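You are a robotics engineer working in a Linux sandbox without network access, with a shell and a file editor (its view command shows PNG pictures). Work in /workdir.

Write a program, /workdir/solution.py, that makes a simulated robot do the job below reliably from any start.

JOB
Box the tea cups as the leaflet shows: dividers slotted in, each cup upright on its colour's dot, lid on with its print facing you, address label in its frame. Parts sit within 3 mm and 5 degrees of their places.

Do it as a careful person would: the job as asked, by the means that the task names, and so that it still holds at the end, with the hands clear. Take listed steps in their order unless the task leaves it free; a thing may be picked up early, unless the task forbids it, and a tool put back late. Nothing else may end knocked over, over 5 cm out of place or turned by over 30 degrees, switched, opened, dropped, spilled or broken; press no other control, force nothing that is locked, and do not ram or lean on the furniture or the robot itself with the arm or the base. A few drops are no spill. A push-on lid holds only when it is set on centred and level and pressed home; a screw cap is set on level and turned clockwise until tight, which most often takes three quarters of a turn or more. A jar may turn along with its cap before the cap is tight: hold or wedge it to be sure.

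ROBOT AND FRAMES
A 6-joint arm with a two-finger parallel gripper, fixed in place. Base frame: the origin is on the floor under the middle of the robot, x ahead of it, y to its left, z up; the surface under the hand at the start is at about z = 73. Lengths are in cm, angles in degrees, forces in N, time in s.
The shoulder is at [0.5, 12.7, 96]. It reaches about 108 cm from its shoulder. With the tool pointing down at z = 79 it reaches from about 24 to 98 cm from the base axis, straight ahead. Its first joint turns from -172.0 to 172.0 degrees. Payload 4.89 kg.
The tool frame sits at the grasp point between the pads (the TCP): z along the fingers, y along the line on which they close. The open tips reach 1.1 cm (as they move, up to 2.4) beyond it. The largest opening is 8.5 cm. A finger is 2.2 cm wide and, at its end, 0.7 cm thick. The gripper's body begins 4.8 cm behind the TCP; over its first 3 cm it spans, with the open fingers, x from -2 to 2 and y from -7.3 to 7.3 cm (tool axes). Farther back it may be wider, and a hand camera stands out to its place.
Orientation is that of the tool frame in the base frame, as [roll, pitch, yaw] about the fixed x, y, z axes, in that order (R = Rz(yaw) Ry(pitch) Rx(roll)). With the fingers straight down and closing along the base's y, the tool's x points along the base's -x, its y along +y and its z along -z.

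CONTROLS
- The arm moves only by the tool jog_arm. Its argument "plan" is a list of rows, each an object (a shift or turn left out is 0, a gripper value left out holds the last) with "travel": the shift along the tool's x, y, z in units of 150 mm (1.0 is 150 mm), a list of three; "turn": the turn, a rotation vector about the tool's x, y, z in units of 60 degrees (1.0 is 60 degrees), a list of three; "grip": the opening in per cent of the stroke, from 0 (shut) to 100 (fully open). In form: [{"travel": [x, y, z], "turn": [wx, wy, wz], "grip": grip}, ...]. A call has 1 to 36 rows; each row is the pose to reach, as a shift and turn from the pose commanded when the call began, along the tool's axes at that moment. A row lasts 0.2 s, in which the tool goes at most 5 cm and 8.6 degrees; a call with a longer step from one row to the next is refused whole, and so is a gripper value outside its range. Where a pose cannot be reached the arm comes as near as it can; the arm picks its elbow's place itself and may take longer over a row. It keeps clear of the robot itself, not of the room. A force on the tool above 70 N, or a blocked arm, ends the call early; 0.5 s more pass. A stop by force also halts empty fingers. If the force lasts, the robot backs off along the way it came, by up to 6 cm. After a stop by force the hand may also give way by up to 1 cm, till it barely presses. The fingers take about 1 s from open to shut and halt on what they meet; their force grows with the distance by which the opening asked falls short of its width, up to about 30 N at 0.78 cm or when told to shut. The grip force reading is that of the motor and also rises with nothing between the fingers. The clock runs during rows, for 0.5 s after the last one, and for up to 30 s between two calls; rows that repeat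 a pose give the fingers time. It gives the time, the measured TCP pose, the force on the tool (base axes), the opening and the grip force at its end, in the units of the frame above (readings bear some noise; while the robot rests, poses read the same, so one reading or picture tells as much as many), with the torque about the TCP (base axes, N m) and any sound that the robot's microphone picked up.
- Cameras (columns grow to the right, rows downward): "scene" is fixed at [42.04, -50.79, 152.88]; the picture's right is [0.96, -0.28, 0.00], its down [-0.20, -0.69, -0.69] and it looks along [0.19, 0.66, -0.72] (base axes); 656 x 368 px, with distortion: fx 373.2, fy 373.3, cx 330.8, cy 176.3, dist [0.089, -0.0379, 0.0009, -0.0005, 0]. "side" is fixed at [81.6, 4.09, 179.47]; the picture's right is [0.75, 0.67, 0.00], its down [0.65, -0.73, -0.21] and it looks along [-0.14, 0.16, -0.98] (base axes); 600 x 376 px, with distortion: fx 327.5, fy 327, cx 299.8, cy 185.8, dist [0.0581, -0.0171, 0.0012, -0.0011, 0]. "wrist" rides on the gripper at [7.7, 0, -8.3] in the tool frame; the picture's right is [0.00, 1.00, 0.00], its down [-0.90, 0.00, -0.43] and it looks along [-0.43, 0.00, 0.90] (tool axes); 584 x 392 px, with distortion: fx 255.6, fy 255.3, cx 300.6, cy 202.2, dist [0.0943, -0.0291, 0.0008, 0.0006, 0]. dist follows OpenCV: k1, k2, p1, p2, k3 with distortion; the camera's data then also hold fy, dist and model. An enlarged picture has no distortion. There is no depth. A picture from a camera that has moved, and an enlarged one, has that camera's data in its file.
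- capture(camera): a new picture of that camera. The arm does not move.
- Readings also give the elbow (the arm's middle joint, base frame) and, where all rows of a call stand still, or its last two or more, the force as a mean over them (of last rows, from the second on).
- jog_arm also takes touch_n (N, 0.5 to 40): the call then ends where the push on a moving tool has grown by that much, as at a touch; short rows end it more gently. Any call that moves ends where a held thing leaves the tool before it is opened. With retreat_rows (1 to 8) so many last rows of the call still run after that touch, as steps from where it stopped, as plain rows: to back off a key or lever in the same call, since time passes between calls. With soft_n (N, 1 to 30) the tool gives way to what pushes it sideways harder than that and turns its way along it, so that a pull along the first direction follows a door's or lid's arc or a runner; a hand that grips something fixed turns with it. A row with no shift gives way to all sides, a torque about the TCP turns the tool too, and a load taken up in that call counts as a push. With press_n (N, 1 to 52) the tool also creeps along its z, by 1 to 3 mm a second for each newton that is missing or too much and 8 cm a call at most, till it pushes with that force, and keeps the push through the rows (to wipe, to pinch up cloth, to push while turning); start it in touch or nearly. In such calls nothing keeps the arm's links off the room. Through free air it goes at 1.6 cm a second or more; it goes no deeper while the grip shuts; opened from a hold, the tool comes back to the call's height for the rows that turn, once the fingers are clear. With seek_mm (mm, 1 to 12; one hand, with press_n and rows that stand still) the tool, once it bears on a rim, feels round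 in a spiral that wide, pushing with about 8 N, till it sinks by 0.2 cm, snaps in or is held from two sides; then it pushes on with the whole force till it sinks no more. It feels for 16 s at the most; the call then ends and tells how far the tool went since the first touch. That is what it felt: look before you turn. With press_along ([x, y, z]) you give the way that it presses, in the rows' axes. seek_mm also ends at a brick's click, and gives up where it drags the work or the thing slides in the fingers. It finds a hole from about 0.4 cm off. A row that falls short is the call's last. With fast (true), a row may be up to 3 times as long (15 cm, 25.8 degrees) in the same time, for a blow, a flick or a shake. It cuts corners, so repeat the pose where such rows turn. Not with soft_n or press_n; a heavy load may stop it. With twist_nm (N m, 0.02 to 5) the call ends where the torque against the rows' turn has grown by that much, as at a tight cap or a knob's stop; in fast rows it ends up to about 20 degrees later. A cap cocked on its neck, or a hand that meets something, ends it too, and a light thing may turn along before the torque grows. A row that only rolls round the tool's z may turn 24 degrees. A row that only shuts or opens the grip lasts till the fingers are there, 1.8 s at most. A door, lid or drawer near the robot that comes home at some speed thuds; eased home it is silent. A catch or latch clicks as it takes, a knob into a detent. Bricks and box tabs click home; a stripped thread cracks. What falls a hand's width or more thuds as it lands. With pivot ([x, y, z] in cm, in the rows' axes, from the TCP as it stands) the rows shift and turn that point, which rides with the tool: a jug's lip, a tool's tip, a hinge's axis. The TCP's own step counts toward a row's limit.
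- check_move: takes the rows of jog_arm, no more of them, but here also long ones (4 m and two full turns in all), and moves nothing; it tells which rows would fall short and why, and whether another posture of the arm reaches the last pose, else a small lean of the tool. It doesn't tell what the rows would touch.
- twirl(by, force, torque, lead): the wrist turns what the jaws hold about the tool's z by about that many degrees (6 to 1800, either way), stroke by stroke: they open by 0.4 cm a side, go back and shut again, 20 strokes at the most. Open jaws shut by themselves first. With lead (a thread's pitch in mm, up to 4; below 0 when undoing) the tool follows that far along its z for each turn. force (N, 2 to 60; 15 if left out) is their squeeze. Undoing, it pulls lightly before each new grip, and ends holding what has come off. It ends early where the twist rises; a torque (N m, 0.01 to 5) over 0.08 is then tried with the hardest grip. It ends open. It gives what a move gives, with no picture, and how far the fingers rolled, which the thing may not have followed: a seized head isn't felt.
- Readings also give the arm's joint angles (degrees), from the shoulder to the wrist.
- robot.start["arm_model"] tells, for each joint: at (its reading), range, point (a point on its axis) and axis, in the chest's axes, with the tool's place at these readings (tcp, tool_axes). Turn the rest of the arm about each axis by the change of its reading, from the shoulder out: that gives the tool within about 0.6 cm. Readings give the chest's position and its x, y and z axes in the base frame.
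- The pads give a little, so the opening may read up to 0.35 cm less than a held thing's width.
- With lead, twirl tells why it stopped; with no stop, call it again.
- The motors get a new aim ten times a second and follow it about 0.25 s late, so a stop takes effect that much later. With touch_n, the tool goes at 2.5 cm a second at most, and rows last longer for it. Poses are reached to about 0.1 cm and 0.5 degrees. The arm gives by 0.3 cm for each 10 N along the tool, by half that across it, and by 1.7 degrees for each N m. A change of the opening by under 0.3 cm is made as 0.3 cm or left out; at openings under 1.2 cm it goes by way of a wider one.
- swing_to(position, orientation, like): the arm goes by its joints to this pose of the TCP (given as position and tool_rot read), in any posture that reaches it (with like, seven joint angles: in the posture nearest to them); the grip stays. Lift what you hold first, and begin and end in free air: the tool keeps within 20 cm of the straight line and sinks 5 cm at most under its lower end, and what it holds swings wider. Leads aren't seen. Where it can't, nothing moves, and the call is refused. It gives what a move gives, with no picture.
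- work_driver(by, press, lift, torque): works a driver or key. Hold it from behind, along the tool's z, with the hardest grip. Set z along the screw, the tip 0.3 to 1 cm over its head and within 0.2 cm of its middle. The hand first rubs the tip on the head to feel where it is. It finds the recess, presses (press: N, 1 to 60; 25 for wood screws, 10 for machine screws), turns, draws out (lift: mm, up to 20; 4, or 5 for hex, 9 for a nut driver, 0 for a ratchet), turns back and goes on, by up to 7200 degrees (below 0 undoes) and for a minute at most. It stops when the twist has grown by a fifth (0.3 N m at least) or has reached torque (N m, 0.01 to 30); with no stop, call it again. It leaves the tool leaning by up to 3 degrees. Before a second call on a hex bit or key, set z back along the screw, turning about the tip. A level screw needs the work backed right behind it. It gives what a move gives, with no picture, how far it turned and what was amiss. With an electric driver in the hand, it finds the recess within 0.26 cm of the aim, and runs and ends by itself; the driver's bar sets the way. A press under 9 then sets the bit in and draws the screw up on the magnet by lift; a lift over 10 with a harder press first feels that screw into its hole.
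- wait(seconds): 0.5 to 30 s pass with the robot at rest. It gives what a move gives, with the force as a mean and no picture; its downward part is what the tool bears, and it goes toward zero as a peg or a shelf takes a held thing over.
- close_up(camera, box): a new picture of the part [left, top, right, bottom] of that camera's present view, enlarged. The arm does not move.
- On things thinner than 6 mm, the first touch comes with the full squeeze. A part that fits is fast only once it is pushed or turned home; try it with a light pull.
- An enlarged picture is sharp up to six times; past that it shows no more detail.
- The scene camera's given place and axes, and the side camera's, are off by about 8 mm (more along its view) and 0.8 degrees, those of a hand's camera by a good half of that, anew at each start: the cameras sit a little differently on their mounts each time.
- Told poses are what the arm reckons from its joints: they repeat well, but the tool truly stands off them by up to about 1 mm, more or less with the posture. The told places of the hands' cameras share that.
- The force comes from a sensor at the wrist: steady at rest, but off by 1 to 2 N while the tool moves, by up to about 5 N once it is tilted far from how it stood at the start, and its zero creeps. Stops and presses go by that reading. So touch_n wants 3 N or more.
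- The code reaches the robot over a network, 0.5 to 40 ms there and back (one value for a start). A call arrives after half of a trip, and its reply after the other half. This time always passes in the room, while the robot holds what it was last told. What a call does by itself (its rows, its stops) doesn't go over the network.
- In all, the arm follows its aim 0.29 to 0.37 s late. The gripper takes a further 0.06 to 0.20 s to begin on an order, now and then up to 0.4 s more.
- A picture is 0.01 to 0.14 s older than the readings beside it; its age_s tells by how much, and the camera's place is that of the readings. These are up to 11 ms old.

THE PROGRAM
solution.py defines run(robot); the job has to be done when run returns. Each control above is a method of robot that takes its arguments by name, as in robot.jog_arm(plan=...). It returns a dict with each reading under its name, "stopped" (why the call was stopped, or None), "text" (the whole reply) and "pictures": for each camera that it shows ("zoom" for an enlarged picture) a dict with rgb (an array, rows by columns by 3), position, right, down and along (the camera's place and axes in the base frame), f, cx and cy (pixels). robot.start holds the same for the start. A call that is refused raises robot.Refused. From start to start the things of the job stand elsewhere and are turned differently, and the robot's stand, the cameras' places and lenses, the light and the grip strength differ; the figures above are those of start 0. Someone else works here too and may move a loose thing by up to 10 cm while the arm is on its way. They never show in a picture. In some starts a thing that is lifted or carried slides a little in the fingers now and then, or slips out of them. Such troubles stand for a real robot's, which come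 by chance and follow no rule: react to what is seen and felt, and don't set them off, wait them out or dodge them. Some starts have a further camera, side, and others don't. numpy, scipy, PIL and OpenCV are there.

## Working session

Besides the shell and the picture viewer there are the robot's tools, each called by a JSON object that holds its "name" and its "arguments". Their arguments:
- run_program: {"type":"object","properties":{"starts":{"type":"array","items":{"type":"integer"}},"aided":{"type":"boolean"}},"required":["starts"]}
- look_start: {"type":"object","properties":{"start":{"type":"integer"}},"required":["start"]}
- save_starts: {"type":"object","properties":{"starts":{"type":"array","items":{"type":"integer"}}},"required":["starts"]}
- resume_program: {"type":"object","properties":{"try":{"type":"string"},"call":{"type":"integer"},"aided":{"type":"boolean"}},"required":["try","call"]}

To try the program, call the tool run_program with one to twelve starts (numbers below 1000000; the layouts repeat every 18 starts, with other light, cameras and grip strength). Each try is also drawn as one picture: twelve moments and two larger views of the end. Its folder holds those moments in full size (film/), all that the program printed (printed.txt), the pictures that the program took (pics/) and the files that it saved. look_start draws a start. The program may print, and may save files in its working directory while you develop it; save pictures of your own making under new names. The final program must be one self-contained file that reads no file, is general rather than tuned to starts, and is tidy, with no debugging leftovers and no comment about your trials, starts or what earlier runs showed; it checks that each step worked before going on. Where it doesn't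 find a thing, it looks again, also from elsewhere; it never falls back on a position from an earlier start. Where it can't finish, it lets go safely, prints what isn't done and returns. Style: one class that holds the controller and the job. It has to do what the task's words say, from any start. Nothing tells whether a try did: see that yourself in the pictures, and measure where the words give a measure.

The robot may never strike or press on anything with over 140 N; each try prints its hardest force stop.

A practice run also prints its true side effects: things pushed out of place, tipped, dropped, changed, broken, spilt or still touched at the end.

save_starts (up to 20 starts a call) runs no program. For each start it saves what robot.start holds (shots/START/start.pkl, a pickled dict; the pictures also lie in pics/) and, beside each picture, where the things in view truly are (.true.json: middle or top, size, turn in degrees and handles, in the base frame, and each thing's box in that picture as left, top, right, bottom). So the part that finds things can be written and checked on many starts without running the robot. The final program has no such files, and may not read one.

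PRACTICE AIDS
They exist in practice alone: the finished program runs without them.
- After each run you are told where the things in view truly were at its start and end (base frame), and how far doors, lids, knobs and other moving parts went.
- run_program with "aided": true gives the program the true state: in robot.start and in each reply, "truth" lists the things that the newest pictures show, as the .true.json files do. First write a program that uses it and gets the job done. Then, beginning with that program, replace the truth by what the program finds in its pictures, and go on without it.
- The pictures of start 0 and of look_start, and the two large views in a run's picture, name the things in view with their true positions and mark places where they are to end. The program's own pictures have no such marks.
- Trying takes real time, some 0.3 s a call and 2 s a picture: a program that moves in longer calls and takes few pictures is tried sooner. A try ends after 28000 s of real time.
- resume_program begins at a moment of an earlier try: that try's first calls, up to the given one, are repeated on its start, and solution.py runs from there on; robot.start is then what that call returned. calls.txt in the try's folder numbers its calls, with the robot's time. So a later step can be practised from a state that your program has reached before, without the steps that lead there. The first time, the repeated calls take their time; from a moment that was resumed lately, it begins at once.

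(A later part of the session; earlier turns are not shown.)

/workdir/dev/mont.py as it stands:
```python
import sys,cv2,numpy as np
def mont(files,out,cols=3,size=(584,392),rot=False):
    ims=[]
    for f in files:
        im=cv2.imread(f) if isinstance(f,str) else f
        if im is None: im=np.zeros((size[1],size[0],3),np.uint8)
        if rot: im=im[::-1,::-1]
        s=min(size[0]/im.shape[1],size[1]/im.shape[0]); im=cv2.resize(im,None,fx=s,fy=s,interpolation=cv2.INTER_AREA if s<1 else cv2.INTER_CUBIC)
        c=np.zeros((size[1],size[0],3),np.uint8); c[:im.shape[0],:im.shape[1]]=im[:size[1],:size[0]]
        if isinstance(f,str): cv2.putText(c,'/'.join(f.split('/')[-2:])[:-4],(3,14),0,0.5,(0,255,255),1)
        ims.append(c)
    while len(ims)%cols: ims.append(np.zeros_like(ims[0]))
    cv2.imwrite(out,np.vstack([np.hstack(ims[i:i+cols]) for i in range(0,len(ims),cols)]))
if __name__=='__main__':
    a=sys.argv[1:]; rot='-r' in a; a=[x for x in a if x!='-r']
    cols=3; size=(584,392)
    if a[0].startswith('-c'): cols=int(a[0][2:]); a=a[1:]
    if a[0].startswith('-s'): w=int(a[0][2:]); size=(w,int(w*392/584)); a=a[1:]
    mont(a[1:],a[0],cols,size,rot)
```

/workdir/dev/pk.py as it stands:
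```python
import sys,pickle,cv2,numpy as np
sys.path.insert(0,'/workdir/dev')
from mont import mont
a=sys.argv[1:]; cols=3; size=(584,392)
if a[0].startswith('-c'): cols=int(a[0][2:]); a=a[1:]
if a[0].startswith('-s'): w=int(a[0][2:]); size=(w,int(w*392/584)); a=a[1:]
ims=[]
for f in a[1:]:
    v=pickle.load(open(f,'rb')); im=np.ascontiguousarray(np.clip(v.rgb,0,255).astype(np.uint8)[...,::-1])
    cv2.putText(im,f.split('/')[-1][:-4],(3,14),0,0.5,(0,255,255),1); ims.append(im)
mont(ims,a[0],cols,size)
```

View /workdir/v/m.png

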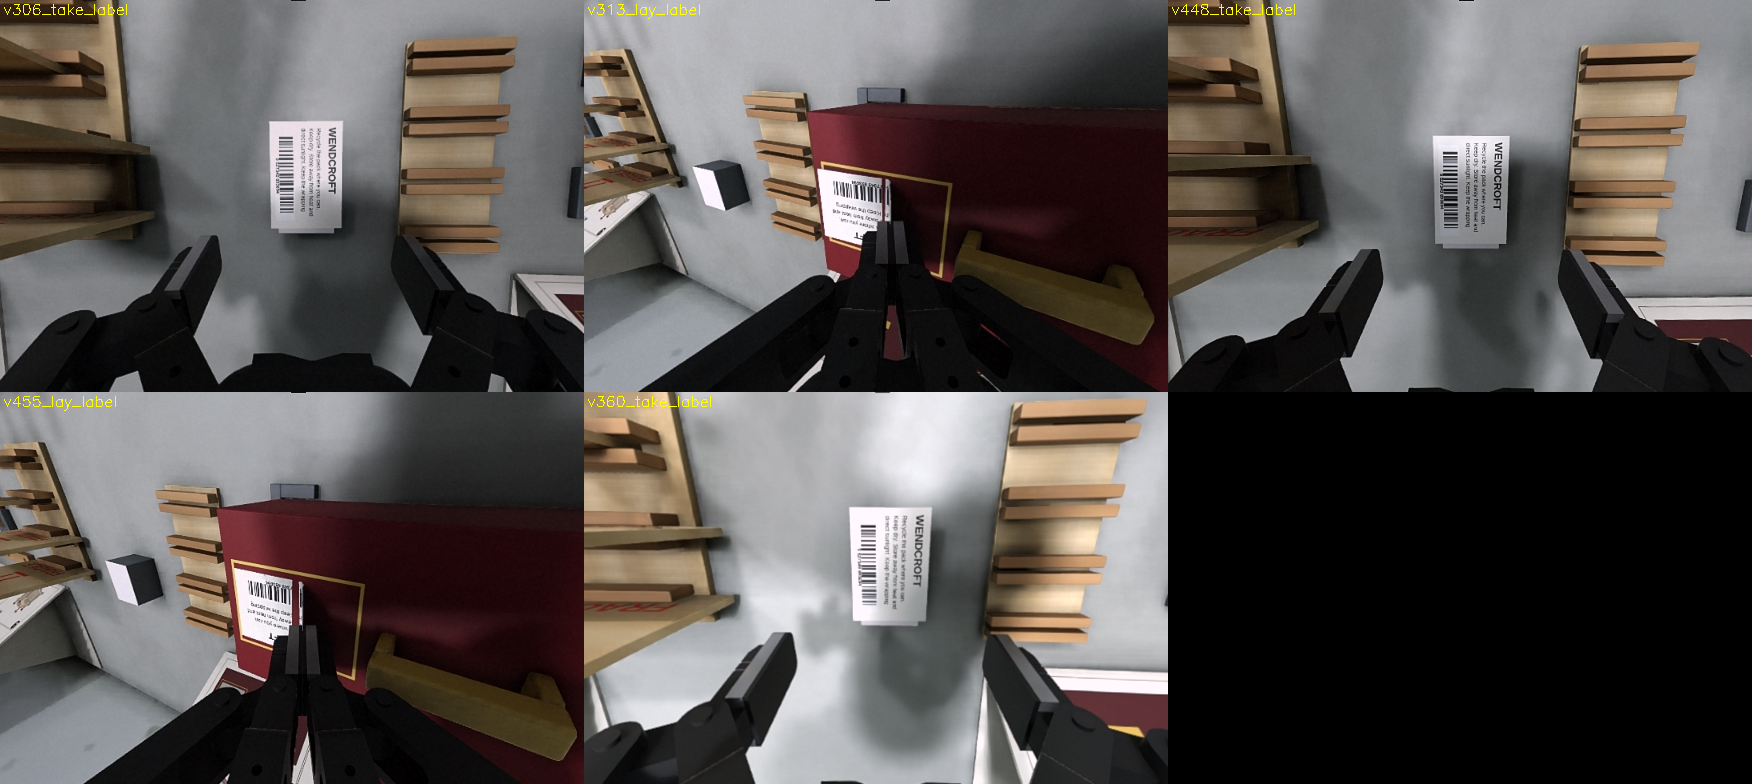

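```bash
cd /workdir && awk '/> stick_label/{n++} n==1' runs/038_start50/log.txt | grep -E "^    #|label_miss \[|^< lower|lay_label [0-9]|!!" | cut -c1-150 | sed -n 8,48p; echo; for f in runs/03[78]*/log.txt; do echo -n "${f:9:7} "; awk '/> take_label/{n=1} n' $f | grep -m1 -A9 "fit_label {" | grep "^    #" | sed -n '2,3p;6p' | awk '{gsub(/[\[\],]/,""); printf "z %s F %s %s %s o %s %s | ", $7,$12,$13,$14,$20,$21}'; awk '/> take_label/{n=1} n' $f | grep "< label_miss" | head -4 | sed 's/< label_miss \[\[//; s/, 0.0\].*//' | tr '\n' ';'; echo; done; python3 dev/pk.py -c3 -s584 v/m.png runs/038_start50/v{458,461,476,488}_lay_label.pkl runs/038_start50/v484*.pkl runs/038_start43/v317*.pkl
```

```text
    #454 t 907.1 15  [82.55, 16.45, 84.63] [-151.8, -0.1, 179.9] F [-1.6, -1.1, 2.0] M [0.05, -0.04, 0.03] o 0.04 18.3 
< label_miss [[0.04, -0.52, 0.0] -0.08]
    #456 t 910.8 15  [82.51, 13.77, 88.44] [-152.0, -0.1, 179.9] F [-0.6, -1.0, -0.9] M [0.14, -0.03, 0.0] o 0.04 19.0 
    #457 t 914.4 15  [82.49, 16.77, 84.59] [-151.6, -0.1, -180.0] F [-0.7, -5.0, 1.5] M [0.0, -0.08, 0.06] o 0.04 18.6 
< label_miss [[0.03, -0.53, 0.0] -0.06]
    #459 t 918.1 15  [82.51, 14.29, 88.45] [-152.4, 0.1, -180.0] F [-1.3, -0.4, -1.9] M [0.0, -0.12, 0.11] o 0.04 18.4 
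    #460 t 921.7 15  [82.43, 17.32, 84.59] [-152.1, 0.1, -180.0] F [-0.8, -4.0, -0.2] M [-0.06, -0.05, 0.04] o 0.12 19.4 
< label_miss [[-0.02, -0.3, 0.0] -0.36]
    #462 t 925.4 15  [82.43, 14.74, 88.49] [-152.3, 0.0, -180.0] F [-0.1, -0.8, -0.6] M [0.03, 0.04, 0.0] o 0.04 18.4 
    #463 t 929.0 15  [82.41, 17.62, 84.73] [-151.9, 0.0, -179.5] F [-2.2, -0.9, 4.4] M [0.01, -0.01, 0.04] o 0.04 18.9 
< label_miss [[0.16, 0.23, 0.0] 0.65]
    #465 t 932.7 15  [82.44, 15.0, 88.39] [-152.1, 0.0, -179.5] F [-1.6, -0.3, -2.0] M [-0.13, -0.15, 0.09] o 0.04 18.4 
    #466 t 936.3 15  [82.31, 17.48, 84.73] [-152.0, 0.0, 180.0] F [-1.2, -1.3, 3.4] M [0.1, -0.04, 0.07] o 0.04 18.5 
< label_miss [[-0.07, 0.14, 0.0] 0.07]
    #468 t 940.0 15  [82.32, 14.81, 88.36] [-152.2, 0.0, 180.0] F [-0.7, -0.1, -1.3] M [0.01, -0.01, 0.02] o 0.04 18.7 
    #469 t 943.6 15  [82.35, 17.35, 84.78] [-152.0, 0.1, -180.0] F [-0.9, 0.2, 4.6] M [0.03, 0.0, 0.01] o 0.04 18.3 
< label_miss [[-0.07, 0.18, 0.0] 0.07]
    #471 t 947.3 15  [82.35, 14.66, 88.32] [-152.1, 0.0, 179.5] F [-1.8, 0.0, -0.9] M [-0.08, -0.18, 0.11] o 0.04 18.9 
    #472 t 950.9 15  [82.42, 17.18, 84.76] [-152.0, 0.2, 179.6] F [-3.0, 1.0, 5.9] M [0.01, -0.16, 0.11] o 0.04 18.4 
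< label_miss [[0.01, -0.21, 0.0] -0.12]
    #474 t 954.6 15  [82.43, 14.56, 88.33] [-152.1, 0.0, 179.5] F [-1.6, -0.8, -0.4] M [0.04, -0.15, 0.08] o 0.04 18.5 
    #475 t 958.2 15  [82.45, 17.4, 84.73] [-152.1, 0.1, -179.9] F [-2.0, 1.0, 4.9] M [0.05, -0.04, 0.08] o 0.08 19.2 
< label_miss [[0.03, -0.21, 0.0] 0.20]
    #477 t 961.9 15  [82.43, 14.68, 88.31] [-152.1, 0.0, -180.0] F [-1.1, -0.2, -1.1] M [-0.08, -0.1, 0.06] o 0.04 18.5 
    #478 t 965.5 15  [82.45, 17.58, 84.64] [-152.1, 0.0, 179.5] F [-1.6, 1.2, 4.9] M [0.09, 0.01, -0.01] o 0.04 19.2 
    #479 t 966.9 23 {'touch_n': 4} [82.45, 17.51, 84.58] [-152.0, 0.1, 179.5] F [-0.8, -0.8, 2.5] M [0.06, -0.13, 0.1] o 0.08 18.6 stopped in row 4: t
< lower 2.22
    #480 t 969.1 6  [82.44, 16.78, 84.79] [-152.0, 0.1, 179.5] F [-1.18, -0.57, -0.78] M [-0.05, -0.1, 0.07] o 1.4 0.0 
    #481 t 973.7 20  [82.43, 18.1, 87.29] [-152.0, 0.1, 179.5] F [-0.9, -1.3, -0.7] M [0.06, -0.06, 0.03] o 1.4 0.0 
    #482 t 975.2 4  [82.44, 18.11, 90.34] [-152.0, 0.1, 179.5] F [-1.5, -0.9, -1.5] M [-0.01, -0.14, 0.07] o 1.4 0.0 
    #483 t 977.6 9  [85.97, 13.4, 86.53] [179.9, -20.2, 180.0] F [0.6, -0.8, 0.6] M [0.02, 0.02, -0.04] o 8.5 0.0 
    #485 t 980.3 3  [85.97, 13.4, 86.53] [179.9, -20.1, 180.0] F [0.81, -0.82, 0.54] M [0.06, 0.04, -0.06] o 0.0 20.6 
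> lay_label 7 #485
    #486 t 983.2 11  [82.5, 13.78, 89.09] [-151.8, -0.3, 180.0] F [-0.4, -1.3, -0.7] M [0.09, -0.02, 0.01] o 0.0 20.8 
    #487 t 986.8 15  [82.47, 16.36, 84.5] [-151.9, -0.3, -179.9] F [-1.0, -1.2, -0.1] M [0.1, -0.08, 0.06] o 0.0 21.2 
    #489 t 990.5 15  [82.48, 13.74, 88.45] [-151.9, -0.3, 180.0] F [-1.3, -0.9, -0.6] M [0.04, -0.1, 0.05] o 0.0 20.8 
!! lay_label the label is not in the fingers
!! stick_label the label is not in the fingers
    #490 t 991.5 2  [82.5, 13.77, 88.86] [-151.9, -0.3, 180.0] F [-0.5, -0.4, -0.6] M [-0.03, -0.02, 0.01] o 0.0 21.0 
    #491 t 994.0 9  [86.03, 13.43, 86.57] [-180.0, -19.9, -179.9] F [0.7, -0.6, 0.1] M [0.0, 0.05, -0.03] o 8.46 0.1 
    #493 t 997.5 13  [68.73, -8.12, 106.08] [-179.9, -7.9, -179.9] F [-0.2, 0.2, -0.5] M [-0.05, -0.02, -0.03] o 8.46 0.1 

start30 z 78.71 F 0.5 2.3 0.9 o 5.03 0.1 | z 78.71 F 0.35 2.57 0.25 o 0.03 27.3 | z 84.41 F 0.9 0.1 -0.1 o 0.03 27.6 | -0.16, 0.17;0.03, -0.07;0.08, -0.04;0.08, -0.04;
start31 z 78.84 F -0.7 3.0 0.3 o 5.04 0.1 | z 78.85 F -0.45 3.39 0.5 o 0.05 33.6 | z 84.57 F -0.1 1.4 -0.4 o 0.05 34.2 | -0.03, 0.06;-0.1, 0.08;-0.1, 0.09;-0.1, 0.08;
start32 z 78.83 F -2.0 -1.3 0.6 o 4.99 0.0 | z 78.84 F -1.39 -0.55 0.66 o 0.03 22.9 | z 84.69 F 0.5 -1.2 1.1 o 0.03 22.6 | -0.04, 0.25;-0.08, -0.16;-0.03, -0.04;0.01, -0.01;
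start33 z 78.86 F -1.8 0.4 1.3 o 5.04 0.1 | z 79.08 F -1.04 0.98 3.43 o 0.12 20.5 | z 84.7 F -1.2 0.1 3.2 o 0.04 19.9 | -0.13, -0.57;0.05, -0.17;-0.04, 0.06;-0.04, 0.1;
start34 
start35 z 78.76 F -0.5 -1.2 0.2 o 5.02 0.0 | z 79.19 F 2.09 -1.04 4.16 o 0.07 37.9 | z 84.68 F -1.3 -1.4 2.4 o 0.03 37.6 | -0.12, -0.63;-0.04, -0.12;-0.0, 0.09;-0.0, 0.1;
start36 
start37 z 78.86 F -1.9 0.7 1.4 o 5.04 0.0 | z 78.86 F -1.75 0.28 2.27 o 0.04 28.2 | z 84.56 F 1.0 -0.4 -0.9 o 0.04 28.4 | -0.11, 0.1;0.09, -0.03;-0.03, -0.16;-0.03, -0.16;
start38 z 78.79 F 0.6 -0.2 1.6 o 5.04 0.0 | z 78.78 F 0.25 0.27 1.64 o 0.05 24.1 | z 84.52 F 1.2 -1.5 1.2 o 0.05 23.8 | -0.09, 0.33;0.08, -0.18;-0.09, 0.01;-0.11, -0.01;
start39 z 78.82 F 0.4 -0.4 -0.8 o 5.04 0.0 | z 78.83 F 0.26 -0.48 -0.83 o 0.04 31.8 | z 84.44 F 0.7 -0.1 -0.4 o 0.04 32.0 | 0.08, 0.02;0.0, 0.03;0.01, 0.03;0.01, 0.03;
start40 z 78.78 F -0.1 -2.6 1.7 o 5.04 0.0 | z 78.99 F 0.93 -2.5 3.97 o 0.04 22.2 | z 84.5 F 0.8 -1.7 -1.4 o 0.04 22.7 | -0.18, -0.21;0.07, -0.05;-0.0, -0.07;-0.01, -0.07;
start41 z 78.78 F -0.7 -1.0 0.8 o 5.04 0.2 | z 78.79 F -0.5 -0.93 0.05 o 0.04 25.6 | z 84.57 F -0.1 0.5 0.8 o 0.04 25.0 | 0.2, 0.11;-0.07, -0.04;-0.05, -0.08;-0.05, -0.08;
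start42 z 78.84 F -1.3 -0.4 -0.6 o 5.04 0.1 | z 78.88 F -1.62 0.16 -0.65 o 0.04 17.9 | z 84.67 F -1.7 -0.3 0.6 o 0.04 17.6 | -0.06, 0.19;-0.02, -0.12;0.01, -0.1;0.01, -0.09;
start43 z 78.85 F -0.9 -1.4 0.6 o 5.03 0.1 | z 79.17 F 0.57 -0.59 3.54 o 0.07 35.6 | z 84.78 F 0.1 -0.2 4.9 o 0.03 33.9 | 
start44 z 78.89 F -0.7 -0.4 0.3 o 5.0 0.0 | z 78.86 F -1.29 -0.68 -0.29 o 0.04 36.2 | z 84.6 F -0.7 -1.4 0.6 o 0.04 36.7 | -0.03, 0.15;-0.1, -0.09;-0.06, -0.04;0.01, -0.04;
start45 z 78.75 F -2.2 0.6 1.4 o 5.0 0.1 | z 78.76 F -2.52 0.98 1.74 o 0.04 18.0 | z 84.62 F 0.1 0.7 1.4 o 0.04 17.6 | -0.0, 0.14;-0.01, 0.02;-0.09, -0.05;-0.09, -0.05;
start46 z 78.82 F -2.2 0.1 -0.2 o 5.02 0.0 | z 78.84 F -1.99 0.09 -0.11 o 0.04 30.3 | z 84.57 F -0.2 -0.5 0.6 o 0.04 30.5 | 0.04, 0.15;-0.03, 0.01;0.52, -0.04;0.05, -0.06;
start47 z 78.9 F -2.2 -2.0 2.4 o 5.0 0.0 | z 78.93 F -1.55 -1.79 2.5 o 0.03 19.2 | z 84.65 F -1.1 -2.0 -0.5 o 0.03 18.8 | 0.04, 0.05;-0.1, -0.05;-0.08, -0.02;-0.08, -0.02;
start48 z 78.84 F 0.4 -0.9 -2.6 o 5.03 0.1 | z 78.85 F 0.61 -0.58 -3.01 o 0.03 13.2 | z 84.54 F 0.7 0.3 0.6 o 0.03 13.3 | -0.22, 0.28;-0.02, -0.09;-0.04, -0.12;-0.04, -0.12;
start49 z 78.83 F -1.6 -1.5 -0.1 o 5.0 0.0 | z 78.83 F -2.04 -1.46 -0.26 o 0.04 35.8 | z 84.62 F -0.4 -0.8 -0.8 o 0.04 35.3 | -0.05, 0.26;0.03, -0.12;-0.03, -0.02;0.02, -0.03;
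start50 z 78.74 F 0.7 0.6 1.2 o 4.99 0.1 | z 78.98 F 1.22 0.27 3.12 o 0.12 19.9 | z 84.63 F -1.6 -1.1 2.0 o 0.04 18.3 | 0.04, -0.52;0.03, -0.53;-0.02, -0.3;0.16, 0.23;
start51 z 78.9 F 0.1 -1.2 0.9 o 5.02 0.1 | z 78.91 F 0.1 -1.12 0.09 o 0.03 13.5 | z 84.56 F -2.6 0.2 1.1 o 0.03 13.7 | 0.12, -0.08;-0.01, -0.09;-0.06, -0.04;-0.06, -0.04;
start52 z 78.75 F -2.2 0.8 -1.0 o 4.99 0.1 | z 78.76 F -1.81 0.99 -0.97 o 0.03 32.4 | z 84.57 F -1.9 0.1 -0.2 o 0.03 31.9 | 0.08, 0.23;-0.08, -0.08;-0.04, -0.09;-0.04, -0.09;
start53 z 78.91 F 1.3 1.8 0.6 o 5.06 0.1 | z 78.92 F 0.42 2.04 0.55 o 0.03 23.0 | z 84.66 F -0.1 1.1 0.8 o 0.03 22.5 | -0.19, 0.08;0.04, -0.02;0.0, -0.08;-0.01, -0.08;
```

View /workdir/v/m.png

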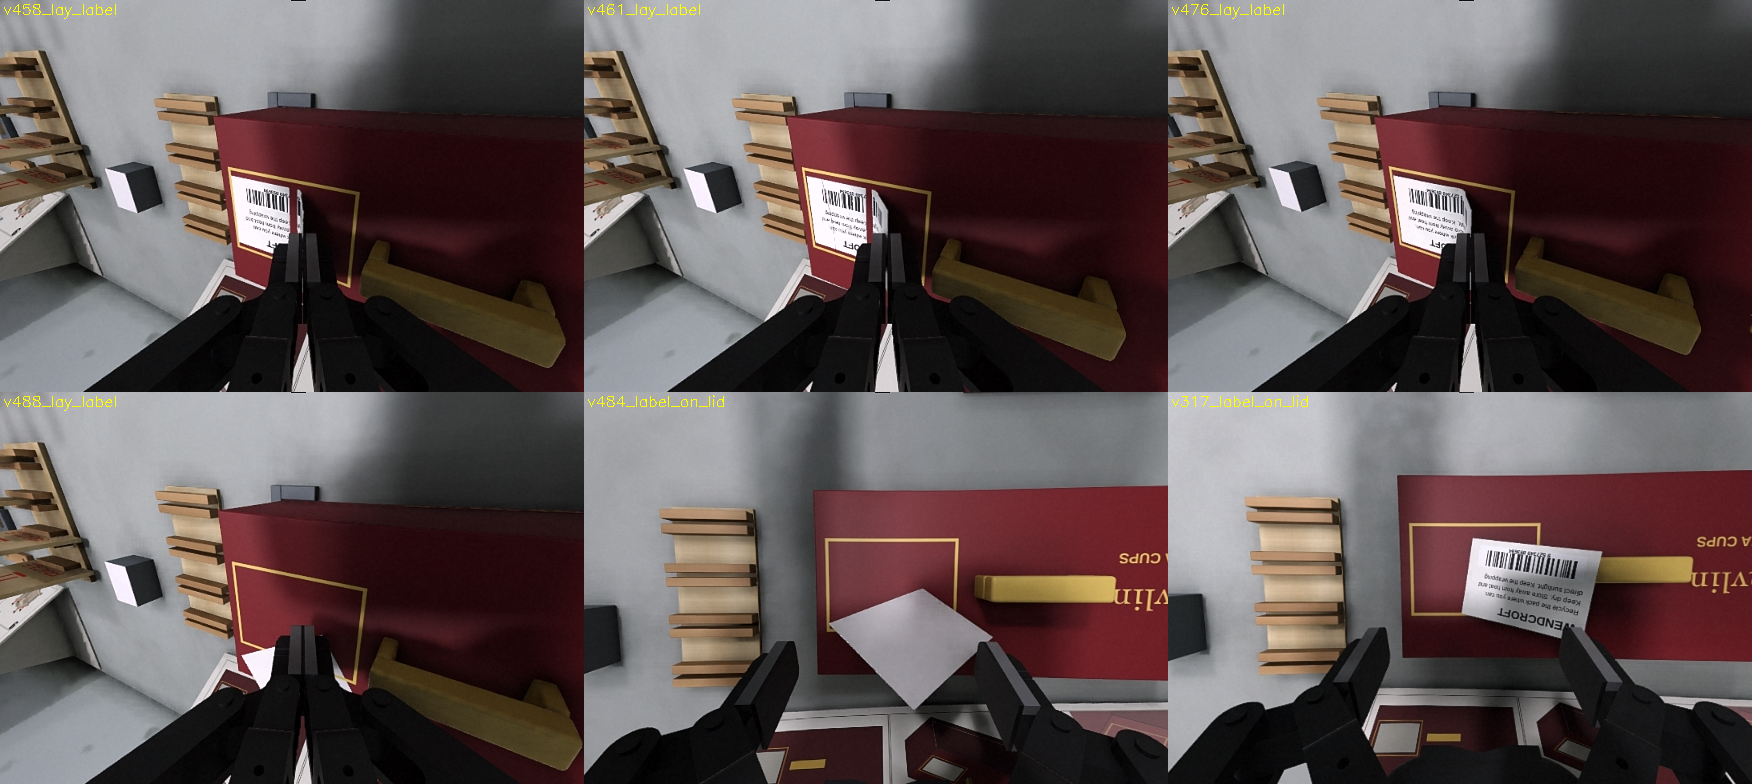

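```bash
cd /workdir && for r in 038_start49 038_start50 037_start40 033_start24; do echo == $r; awk '/> close_lid/{n=1} /> stick_label/{n=0} n' runs/$r/log.txt | grep -E "fit_lid|> slide_in|close_lid #" | cut -c1-170; done; echo; awk '/> close_lid/{n++} n==1' runs/038_start49/log.txt | grep -B1 -E "touch_n" | grep -v "^--" | cut -c1-140 | sed -n 3,36p | grep -v "^> lower"; for f in runs/03[378]*/log.txt; do awk '/^> survey/{n++} n==1 && /^   </{l[++k]=$0} END{print l[k-1]}' $f | sed 's/.*yaw=//'; done | tr '\n' ' '
```

```text
== 038_start49
> close_lid #301
  = fit_lid {place=[62.04, 0.99, 79.88] axes=R[0.0, -0.0, -82.0] yaw=-82.49 share=0.94}
  look close_lid #309
  = fit_lid {place=[61.97, 0.93, 80.03] axes=R[1.0, -0.0, -83.0] yaw=-82.59 share=1.00}
  look close_lid #314
  = fit_lid {place=[77.43, 27.08, 89.23] axes=R[0.0, 0.0, -90.0] yaw=-90.22 share=1.00}
> slide_in [77.63, 27.12, 84.22] R[180.0, -0.0, -90.0] 2.80 #318
> slide_in [61.94, 0.92, 83.16] R[-180.0, -0.0, -82.0] 1.20 #395
> close_lid #420
  = fit_lid {place=[62.03, 0.91, 79.91] axes=R[1.0, -0.0, -83.0] yaw=-82.51 share=0.99}
  look close_lid #428
  = fit_lid {place=[61.97, 0.87, 80.07] axes=R[0.0, 0.0, -83.0] yaw=-82.56 share=1.00}
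  look close_lid #433
  = fit_lid {place=[77.41, 27.16, 89.2] axes=R[-0.0, 0.0, -90.0] yaw=-89.76 share=1.00}
> slide_in [77.57, 27.13, 84.3] R[-180.0, -0.0, -90.0] 2.80 #437
  = fit_lid {place=[77.47, 27.16, 81.09] axes=R[1.0, -0.0, -90.0] yaw=-90.10 share=0.94}
== 038_start50
> close_lid #296
  = fit_lid {place=[63.2, -5.11, 79.76] axes=R[1.0, -1.0, -88.0] yaw=-87.71 share=0.93}
  look close_lid #304
  = fit_lid {place=[63.19, -5.14, 79.96] axes=R[0.0, 0.0, -88.0] yaw=-87.76 share=1.00}
  look close_lid #309
  = fit_lid {place=[82.47, 22.08, 89.3] axes=R[-0.0, 1.0, -90.0] yaw=-89.84 share=1.00}
> slide_in [82.5, 21.94, 84.12] R[-180.0, -1.0, -90.0] 2.80 #313
> slide_in [63.16, -5.16, 83.09] R[-179.0, -1.0, -88.0] 1.20 #390
> close_lid #415
  = fit_lid {place=[63.17, -5.13, 79.83] axes=R[1.0, -0.0, -88.0] yaw=-87.51 share=0.93}
  look close_lid #423
  = fit_lid {place=[63.18, -5.18, 79.92] axes=R[0.0, -0.0, -88.0] yaw=-87.54 share=1.00}
  look close_lid #428
  = fit_lid {place=[82.42, 21.97, 89.16] axes=R[-0.0, 0.0, -90.0] yaw=-89.97 share=1.00}
> slide_in [82.49, 21.95, 84.14] R[-179.0, -0.0, -90.0] 2.80 #430
  = fit_lid {place=[82.43, 22.03, 81.02] axes=R[1.0, -0.0, -90.0] yaw=-89.86 share=0.99}
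== 037_start40
> close_lid #305
  = fit_lid {place=[65.79, -12.03, 79.8] axes=R[-0.0, -0.0, 104.0] yaw=104.46 share=0.98}
  look close_lid #313
  = fit_lid {place=[65.79, -12.05, 79.92] axes=R[-0.0, 0.0, 104.0] yaw=104.48 share=1.00}
  look close_lid #318
  = fit_lid {place=[82.5, 17.06, 89.19] axes=R[0.0, 0.0, -90.0] yaw=-90.24 share=1.00}
> slide_in [82.52, 16.96, 84.12] R[180.0, -1.0, -90.0] 2.80 #322
  = fit_lid {place=[82.66, 17.14, 80.99] axes=R[0.0, -0.0, -90.0] yaw=-90.04 share=0.93}
== 033_start24
> close_lid #323
  = fit_lid {place=[52.25, -14.12, 79.9] axes=R[1.0, -0.0, -85.0] yaw=-85.28 share=0.87}
  look close_lid #331
  = fit_lid {place=[52.18, -14.15, 80.03] axes=R[1.0, -0.0, -85.0] yaw=-85.35 share=1.00}
  look close_lid #336
  = fit_lid {place=[67.37, 12.04, 89.17] axes=R[-1.0, 1.0, -90.0] yaw=-89.95 share=1.00}
> slide_in [67.56, 12.14, 84.28] R[-179.0, -0.0, -90.0] 2.80 #340
  = fit_lid {place=[67.53, 12.22, 81.13] axes=R[1.0, -0.0, -90.0] yaw=-89.87 share=0.94}

    #318 t 663.3 8 {'touch_n': 4} [77.6, 27.14, 89.32] [179.8, -0.6, -90.2] F [1.1, -0.5, -1.3] M [0.06, 0.14, 0.0] o 1.4 42.8 
    #322 t 669.0 36 {'touch_n': 4} [77.65, 27.14, 88.3] [179.8, -0.3, -89.7] F [1.2, 0.0, 0.7] M [-0.01, 0.1, 0.0] o 1.4 42.7 stopped in row
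    #327 t 675.5 34 {'touch_n': 4} [77.59, 27.05, 88.33] [-179.8, -0.3, -89.7] F [0.7, 0.4, -0.5] M [0.16, 0.04, -0.03] o 1.4 42.9 stopped i
    #332 t 682.2 35 {'touch_n': 4} [77.72, 27.14, 88.35] [180.0, -0.3, -90.2] F [0.8, 0.3, 0.5] M [0.03, 0.2, 0.02] o 1.4 42.8 stopped in ro
    #337 t 688.7 34 {'touch_n': 4} [77.61, 27.02, 88.33] [179.8, -0.2, -89.6] F [0.9, 1.0, 0.3] M [0.05, 0.08, 0.03] o 1.4 43.1 stopped in r
    #342 t 695.4 35 {'touch_n': 4} [77.61, 27.34, 88.35] [-179.9, -0.4, -89.7] F [0.9, -0.4, 0.6] M [0.13, 0.14, -0.02] o 1.4 42.7 stopped i
    #347 t 702.1 35 {'touch_n': 4} [77.69, 27.12, 88.29] [179.6, -0.4, -89.7] F [1.0, 0.2, 0.4] M [-0.04, 0.17, -0.01] o 1.4 42.8 stopped in
    #352 t 708.6 34 {'touch_n': 4} [77.59, 27.09, 88.36] [-180.0, -0.4, -90.2] F [0.0, 0.5, -1.0] M [-0.02, 0.01, -0.01] o 1.4 43.0 stopped 
    #357 t 715.5 34 {'touch_n': 4} [77.53, 26.99, 88.19] [179.7, 0.0, -90.0] F [0.7, 1.3, -1.9] M [0.05, 0.07, 0.04] o 1.4 42.7 stopped in r
    #362 t 721.7 33 {'touch_n': 4} [77.67, 27.24, 88.32] [179.5, -0.4, -90.0] F [1.0, 0.0, -1.4] M [0.0, 0.11, 0.0] o 1.4 42.9 stopped in ro
    #367 t 728.2 34 {'touch_n': 4} [77.48, 27.3, 88.41] [179.8, -0.3, -90.0] F [1.0, -0.5, -1.1] M [-0.13, 0.07, -0.03] o 1.4 43.3 stopped i
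    #372 t 734.9 35 {'touch_n': 4} [77.72, 26.98, 88.34] [179.8, -0.2, -90.0] F [0.8, 0.1, 0.6] M [-0.12, 0.06, 0.0] o 1.4 43.1 stopped in r
    #377 t 741.5 35 {'touch_n': 4} [77.46, 27.11, 88.32] [180.0, -0.6, -89.6] F [1.2, 0.4, -2.1] M [-0.07, 0.14, -0.01] o 1.4 43.3 stopped i
    #382 t 748.1 34 {'touch_n': 4} [77.85, 27.15, 88.33] [179.8, -0.4, -90.2] F [1.3, 0.5, 0.0] M [0.07, 0.25, -0.03] o 1.4 43.0 stopped in 
    #387 t 754.6 34 {'touch_n': 4} [77.68, 26.79, 88.38] [179.6, -0.1, -89.6] F [0.3, 0.2, 0.0] M [-0.02, -0.02, 0.08] o 1.4 42.2 stopped in
    #392 t 761.5 34 {'touch_n': 4} [77.62, 27.41, 88.34] [179.6, -0.6, -90.2] F [0.7, 0.4, -0.4] M [-0.06, -0.03, 0.01] o 1.4 42.3 stopped i
    #399 t 783.3 28 {'touch_n': 4} [61.99, 0.88, 83.16] [-179.7, -0.5, -82.6] F [-0.4, -0.3, 2.1] M [0.19, 0.3, 0.03] o 1.4 42.6 stopped in 
0.00 score=1.24} 0.00 score=1.23} 0.00 score=1.05} 0.00 score=1.12} 0.00 score=1.06} 0.00 score=0.98} 0.00 score=1.10} 0.00 score=1.08} 0.00 score=1.18} 0.00 score=1.24} 0.00 score=1.25} 0.00 score=1.19} 0.00 score=1.12} 0.00 score=1.19} 0.00 score=1.15} 0.00 score=1.22} 0.00 score=1.31} 0.00 score=1.24} 0.00 score=1.33} 0.00 score=1.10} 0.00 score=1.09} 0.00 score=1.34} 0.00 score=1.27} 0.00 score=1.28} 0.00 score=1.24} 0.00 score=1.26} 0.00 score=1.31} 0.00 score=1.24} 0.00 score=1.15} 0.00 score=1.22} 0.00 score=1.03} 0.00 score=1.07} 0.00 score=1.31} 0.00 score=1.15} 0.00 score=1.14}    < None 
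```

```bash
cd /workdir && ls && ls dev runs | head -150 && cat src/00_head.py src/10_geom.py
```

```text
__pycache__
dev
pics
runs
shots
solution.py
src
start0
v
dev:
ba.py
base.py
build.sh
cam.py
collect.py
common.py
data.py
dv.py
e1.py
e2.py
e3.py
e4.py
e5.py
fix0.npy
full.py
h1.py
h2.py
h3.py
h4.py
h5.py
h6.py
hooks.py
l1.py
l2.py
log.py
m2.py
m3.py
m4.py
m5.py
m6.py
main.py
meas.py
mont.py
pk.py
sh.py
si.py
src_old1
t1.py
t2.py
t3.py
t4.py
t5.py
t6.py
t7.py
t8.py
t9.py
util.py

runs:
002_start0
003_start0
004_start0
005_start0
006_start0
007_start0
008_start0
009_start0
009_start10
009_start5
010_start12
010_start13
010_start15
010_start17
010_start2
010_start4
010_start8
011_start0
012_start0
013_start0
014_start0
015_start0
016_start0
017_start0
017_start12
017_start5
017_start8
018_start0
018_start10
018_start12
018_start15
018_start4
018_start5
019_start10
020_start10
021_start10
022_start0
022_start11
022_start12
022_start15
022_start5
022_start6
023_start0
024_start15
025_start15
026_start0
027_start12
028_start4
029_start0
030_start12
031_start0
032_start12
033_start18
033_start19
033_start20
033_start21
033_start22
033_start23
033_start24
033_start25
033_start26
033_start27
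033_start28
033_start29
034_start24
035_start24
036_start28
037_start30
037_start31
037_start32
037_start33
037_start34
037_start35
037_start36
037_start37
037_start38
037_start39
037_start40
037_start41
038_start42
038_start43
038_start44
038_start45
038_start46
038_start47
038_start48
038_start49
038_start50
038_start51
038_start52
038_start53
"""Pack ten tea cups into their gift box: dividers, cups, lid, address label.

Lengths are in cm, angles in degrees, forces in N; places are in the base frame.
"""
from contextlib import suppress
from functools import partial
from itertools import product
from types import SimpleNamespace

import cv2
import numpy as np
from scipy import ndimage
from scipy.optimize import least_squares
from scipy.signal import fftconvolve
from scipy.spatial.transform import Rotation

X, Y, Z = np.eye(3)

# The hand; a step is the way gone in one row of a move.
STROKE = 8.5
CAMERA_AT = np.array([7.7, 0.0, -8.3])
CAMERA_TILT = 25.4
ROLL_LIMIT = 168.0
FREE_STEP, CARRY_STEP = 3.4, 1.0
TRIES = 5

# The box; heights count from the table, and the far row of cells comes first.
TABLE_ABOUT = 73.0
FLOOR, WALL = 1.3, 5.3
PITCH = 4.9
DOT_RADIUS = 1.41
BOX_HALF = np.array([5.57, 12.9])
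CELLS = np.array([[row * PITCH / 2, col * PITCH, 0.0] for row in (1, -1) for col in range(-2, 3)])
HUES = {"red": 358, "yellow": 45, "green": 140, "blue": 220}

# The parts.
LONG, SHORT = 25.0, 10.3
NOTCHES = PITCH * np.array([-1.5, -0.5, 0.5, 1.5])
DIVIDER_HEIGHT, DIVIDER_THICKNESS = 4.0, 0.3
RACK_TOP, RACK_HEIGHT = 4.48, 2.2
CUP_HEIGHT, CUP_WAIST, CUP_RADIUS, CUP_BORE, CUP_FOOT = 6.2, 5.3, 2.1, 1.75, 1.66
LID_HALF, LID_HEIGHT, LID_SEAT = np.array([13.25, 5.93]), 6.9, 1.2
HANDLE_HALF, HANDLE_HEIGHT = np.array([3.1, 0.7]), 2.7
FRAME_AT, FRAME_HALF, FRAME_LINE = 8.42, np.array([4.1, 2.9]), 0.2
LABEL_HALF, LABEL_HEIGHT = np.array([3.7, 2.5]), 3.52
LABEL_THIRD, LABEL_PINCH, LABEL_SLANT = 2.47, 1.35, 62.0
LEAFLET_WIDTH, LEAFLET_LEAN = 42.8, 60.0

# Shifts along the tool's x and y, and twists, tried in turn where a part meets a rim.
NUDGES = np.array([(0, 0, 0), (0, 1, 0), (0, -1, 0), (1, 0, 0), (-1, 0, 0), (0, 0, 1), (0, 0, -1), (1, 1, 0),
                   (-1, -1, 0), (-1, 1, 0), (1, -1, 0), (0, 2, 0), (0, -2, 0), (2, 0, 0), (-2, 0, 0)]) * (0.14, 0.1, 0.5)


def turn(axis, degrees):
    """Rotation matrix about a unit axis."""
    return Rotation.from_rotvec(np.asarray(axis, float) * degrees, degrees=True).as_matrix()


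def turn_vector(matrix):
    return Rotation.from_matrix(matrix).as_rotvec(degrees=True)


def facing(yaw=0.0, pitch=0.0, lean=0.0):
    """Tool axes, fingers down. At yaw 0 the camera is on the robot's side; pitch below 0 points away from it.

    The lean is the slope of the line on which the jaws close.
    """
    return Rotation.from_euler("ZXY", [yaw, lean, pitch], degrees=True).as_matrix() * [-1.0, 1.0, -1.0]


def heading(vector):
    return np.degrees(np.arctan2(vector[1], vector[0]))


def wrap(angle, period=360.0):
    return (angle + period / 2) % period - period / 2


def angle_between(first, second):
    return np.degrees(np.arctan2(np.linalg.norm(np.cross(first, second)), first @ second))


def rotation_onto(first, second):
    """The least rotation that turns the first direction into the second."""
    axis = np.cross(first, second)
    return turn(axis / max(np.linalg.norm(axis), 1e-12), angle_between(first, second))


def flat(vector):
    """Length in the horizontal plane."""
    return np.linalg.norm(np.asarray(vector)[..., :2], axis=-1)


def at_height(point, z):
    return np.array([point[0], point[1], z], float)


def tip_reach(opening):
    """How far the fingertips stand beyond the TCP at this opening."""
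    return np.sqrt(5.71 ** 2 - (opening / 2 - 0.6) ** 2) - 3.28


def circle(count):
    angles = np.arange(count) * 2 * np.pi / count
    return np.stack([np.cos(angles), np.sin(angles), np.zeros(count)], 1)


def make_view(picture, mount=np.zeros(6), opening=STROKE):
    """A picture with its camera model; mount corrects the told place and axes of the camera."""
    left, _, right = np.linalg.svd(np.array([picture[k] for k in ("right", "down", "along")], float).T)
    view = SimpleNamespace(
        rgb=np.asarray(picture["rgb"], np.float32), opening=opening,
        told_place=np.array(picture["position"], float), told_axes=left @ right,
        focal=np.array([picture["f"], picture.get("fy", picture["f"])], float),
        middle=np.array([picture["cx"], picture["cy"]], float),
        dist=np.array(picture.get("dist", np.zeros(5)), float))
    remount(view, mount)
    return view


def remount(view, mount):
    view.place = view.told_place + view.told_axes @ mount[:3]
    view.axes = view.told_axes @ Rotation.from_rotvec(mount[3:], degrees=True).as_matrix()


def project(view, points):
    """Pixels of the points; those behind or far beside the camera land outside the picture."""
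    local = (np.asarray(points, float) - view.place) @ view.axes
    depth = np.maximum(local[..., 2], 1e-3)
    x, y = local[..., 0] / depth, local[..., 1] / depth
    k1, k2, p1, p2, k3 = view.dist
    r = np.minimum(x * x + y * y, 2.5)
    gain = 1 + r * (k1 + r * (k2 + r * k3))
    bent = np.stack([x * gain + np.clip(2 * p1 * x * y + p2 * (r + 2 * x * x), -0.1, 0.1),
                     y * gain + np.clip(2 * p2 * x * y + p1 * (r + 2 * y * y), -0.1, 0.1)], -1)
    return np.clip(bent * view.focal + view.middle, -1e4, 1e4)


def in_picture(view, points, border=2):
    pixels = project(view, points)
    return np.all((pixels >= border) & (pixels <= np.array(view.rgb.shape[1::-1]) - 1 - border), axis=-1)


def sample(view, points):
    """Colours at a two-dimensional array of points."""
    pixels = project(view, points).astype(np.float32)
    colours = cv2.remap(view.rgb, pixels[..., 0], pixels[..., 1], cv2.INTER_CUBIC, borderMode=cv2.BORDER_REPLICATE)
    return np.clip(colours, 0, 255)


def level_grid(centre, half, step):
    """Points of a level plane round the centre; rows run along x and columns along y."""
    xs, ys = (np.arange(-int(h / step), int(h / step) + 1) * step for h in np.broadcast_to(half, 2))
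    return np.asarray(centre, float) + xs[:, None, None] * X + ys[None, :, None] * Y


def saturation(rgb):
    return (rgb.max(-1) - rgb.min(-1)) / (rgb.max(-1) + 12)


def hue(rgb):
    return np.degrees(np.arctan2(np.sqrt(3) * (rgb[..., 1] - rgb[..., 2]),
                                 2 * rgb[..., 0] - rgb[..., 1] - rgb[..., 2])) % 360


def colour_name(rgb):
    """The name of the prevailing colour among the samples."""
    rgb = np.median(rgb.reshape(-1, 3), axis=0)
    if (rgb.max() - rgb.min()) / (rgb.max() + 3) < 0.36:
        return "white"
    return min(HUES, key=lambda name: abs(wrap(hue(rgb) - HUES[name])))


def radii(radius, step):
    """Offsets of a square kernel as complex numbers."""
    ticks = np.arange(-int(radius / step) - 1, int(radius / step) + 2) * step
    return ticks[:, None] + 1j * ticks[None, :]


def peak_offsets(score, offsets):
    """For each row of scores, the offset of its peak (between the samples) and the peak's height."""
    rows = np.arange(len(score))
    best = np.clip(np.argmax(score, 1), 1, score.shape[1] - 2)
    before, peak, after = score[rows, best - 1], score[rows, best], score[rows, best + 1]
    shift = np.clip(0.5 * (after - before) / np.maximum(2 * peak - before - after, 1e-9), -1, 1)
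    return offsets[best] + shift * (offsets[1] - offsets[0]), peak


def find_dot_grid(view, centre, half):
    """The likeliest middle and turn of the two rows of coloured dots, with a score."""
    step = 0.25
    grid = level_grid(at_height(centre, TABLE_ABOUT + FLOOR), half, step)
    rgb = sample(view, grid)
    vivid = np.clip(saturation(rgb), 0.2, 0.5) / 0.3 * in_picture(view, grid)
    r = np.abs(radii(2.3, step))
    inner, outer = r < 1.1, (r > 1.7) & (r < 2.3)
    spots = np.clip(fftconvolve(vivid, inner / inner.sum() - outer / outer.sum(), "same"), 0, 0.7)
    best = (0.0, None, 0.0)
    for yaw in range(-30, 31, 3):
        score = sum(ndimage.shift(spots, -cell[:2] / step, order=0) for cell in CELLS @ turn(Z, yaw).T) / 0.7
        index = np.unravel_index(np.argmax(score), score.shape)
        if score[index] > best[0]:
            best = (score[index], grid[index], float(yaw))
    return best


def find_dot(view, centre, reach):
    """The middle of the dark ring round a dot near this place, or None where too little of it shows."""
    rays = circle(40)
    for span in (reach, 0.3, 0.25):
        offsets = np.linspace(max(DOT_RADIUS - span, 0.3), DOT_RADIUS + span, 41)
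        points = centre + rays[:, None] * offsets[None, :, None]
        if not in_picture(view, points).all():
            return None
        light = np.log(sample(view, points).max(-1) + 10)
        ridge = ndimage.gaussian_filter1d(light, 0.08 / (offsets[1] - offsets[0]), axis=1, order=2, mode="nearest")
        ring = centre + rays * peak_offsets(ridge, offsets)[0][:, None]
        fit = least_squares(lambda p: np.append(flat(ring[:, :2] - p[:2]) - p[2], 0.3 * (p[2] - DOT_RADIUS)),
                            [centre[0], centre[1], DOT_RADIUS], loss="cauchy", f_scale=0.04)
        centre = at_height(fit.x, centre[2])
    return centre if np.mean(np.abs(fit.fun) < 0.06) > 0.8 and abs(fit.x[2] - DOT_RADIUS) < 0.15 else None
```

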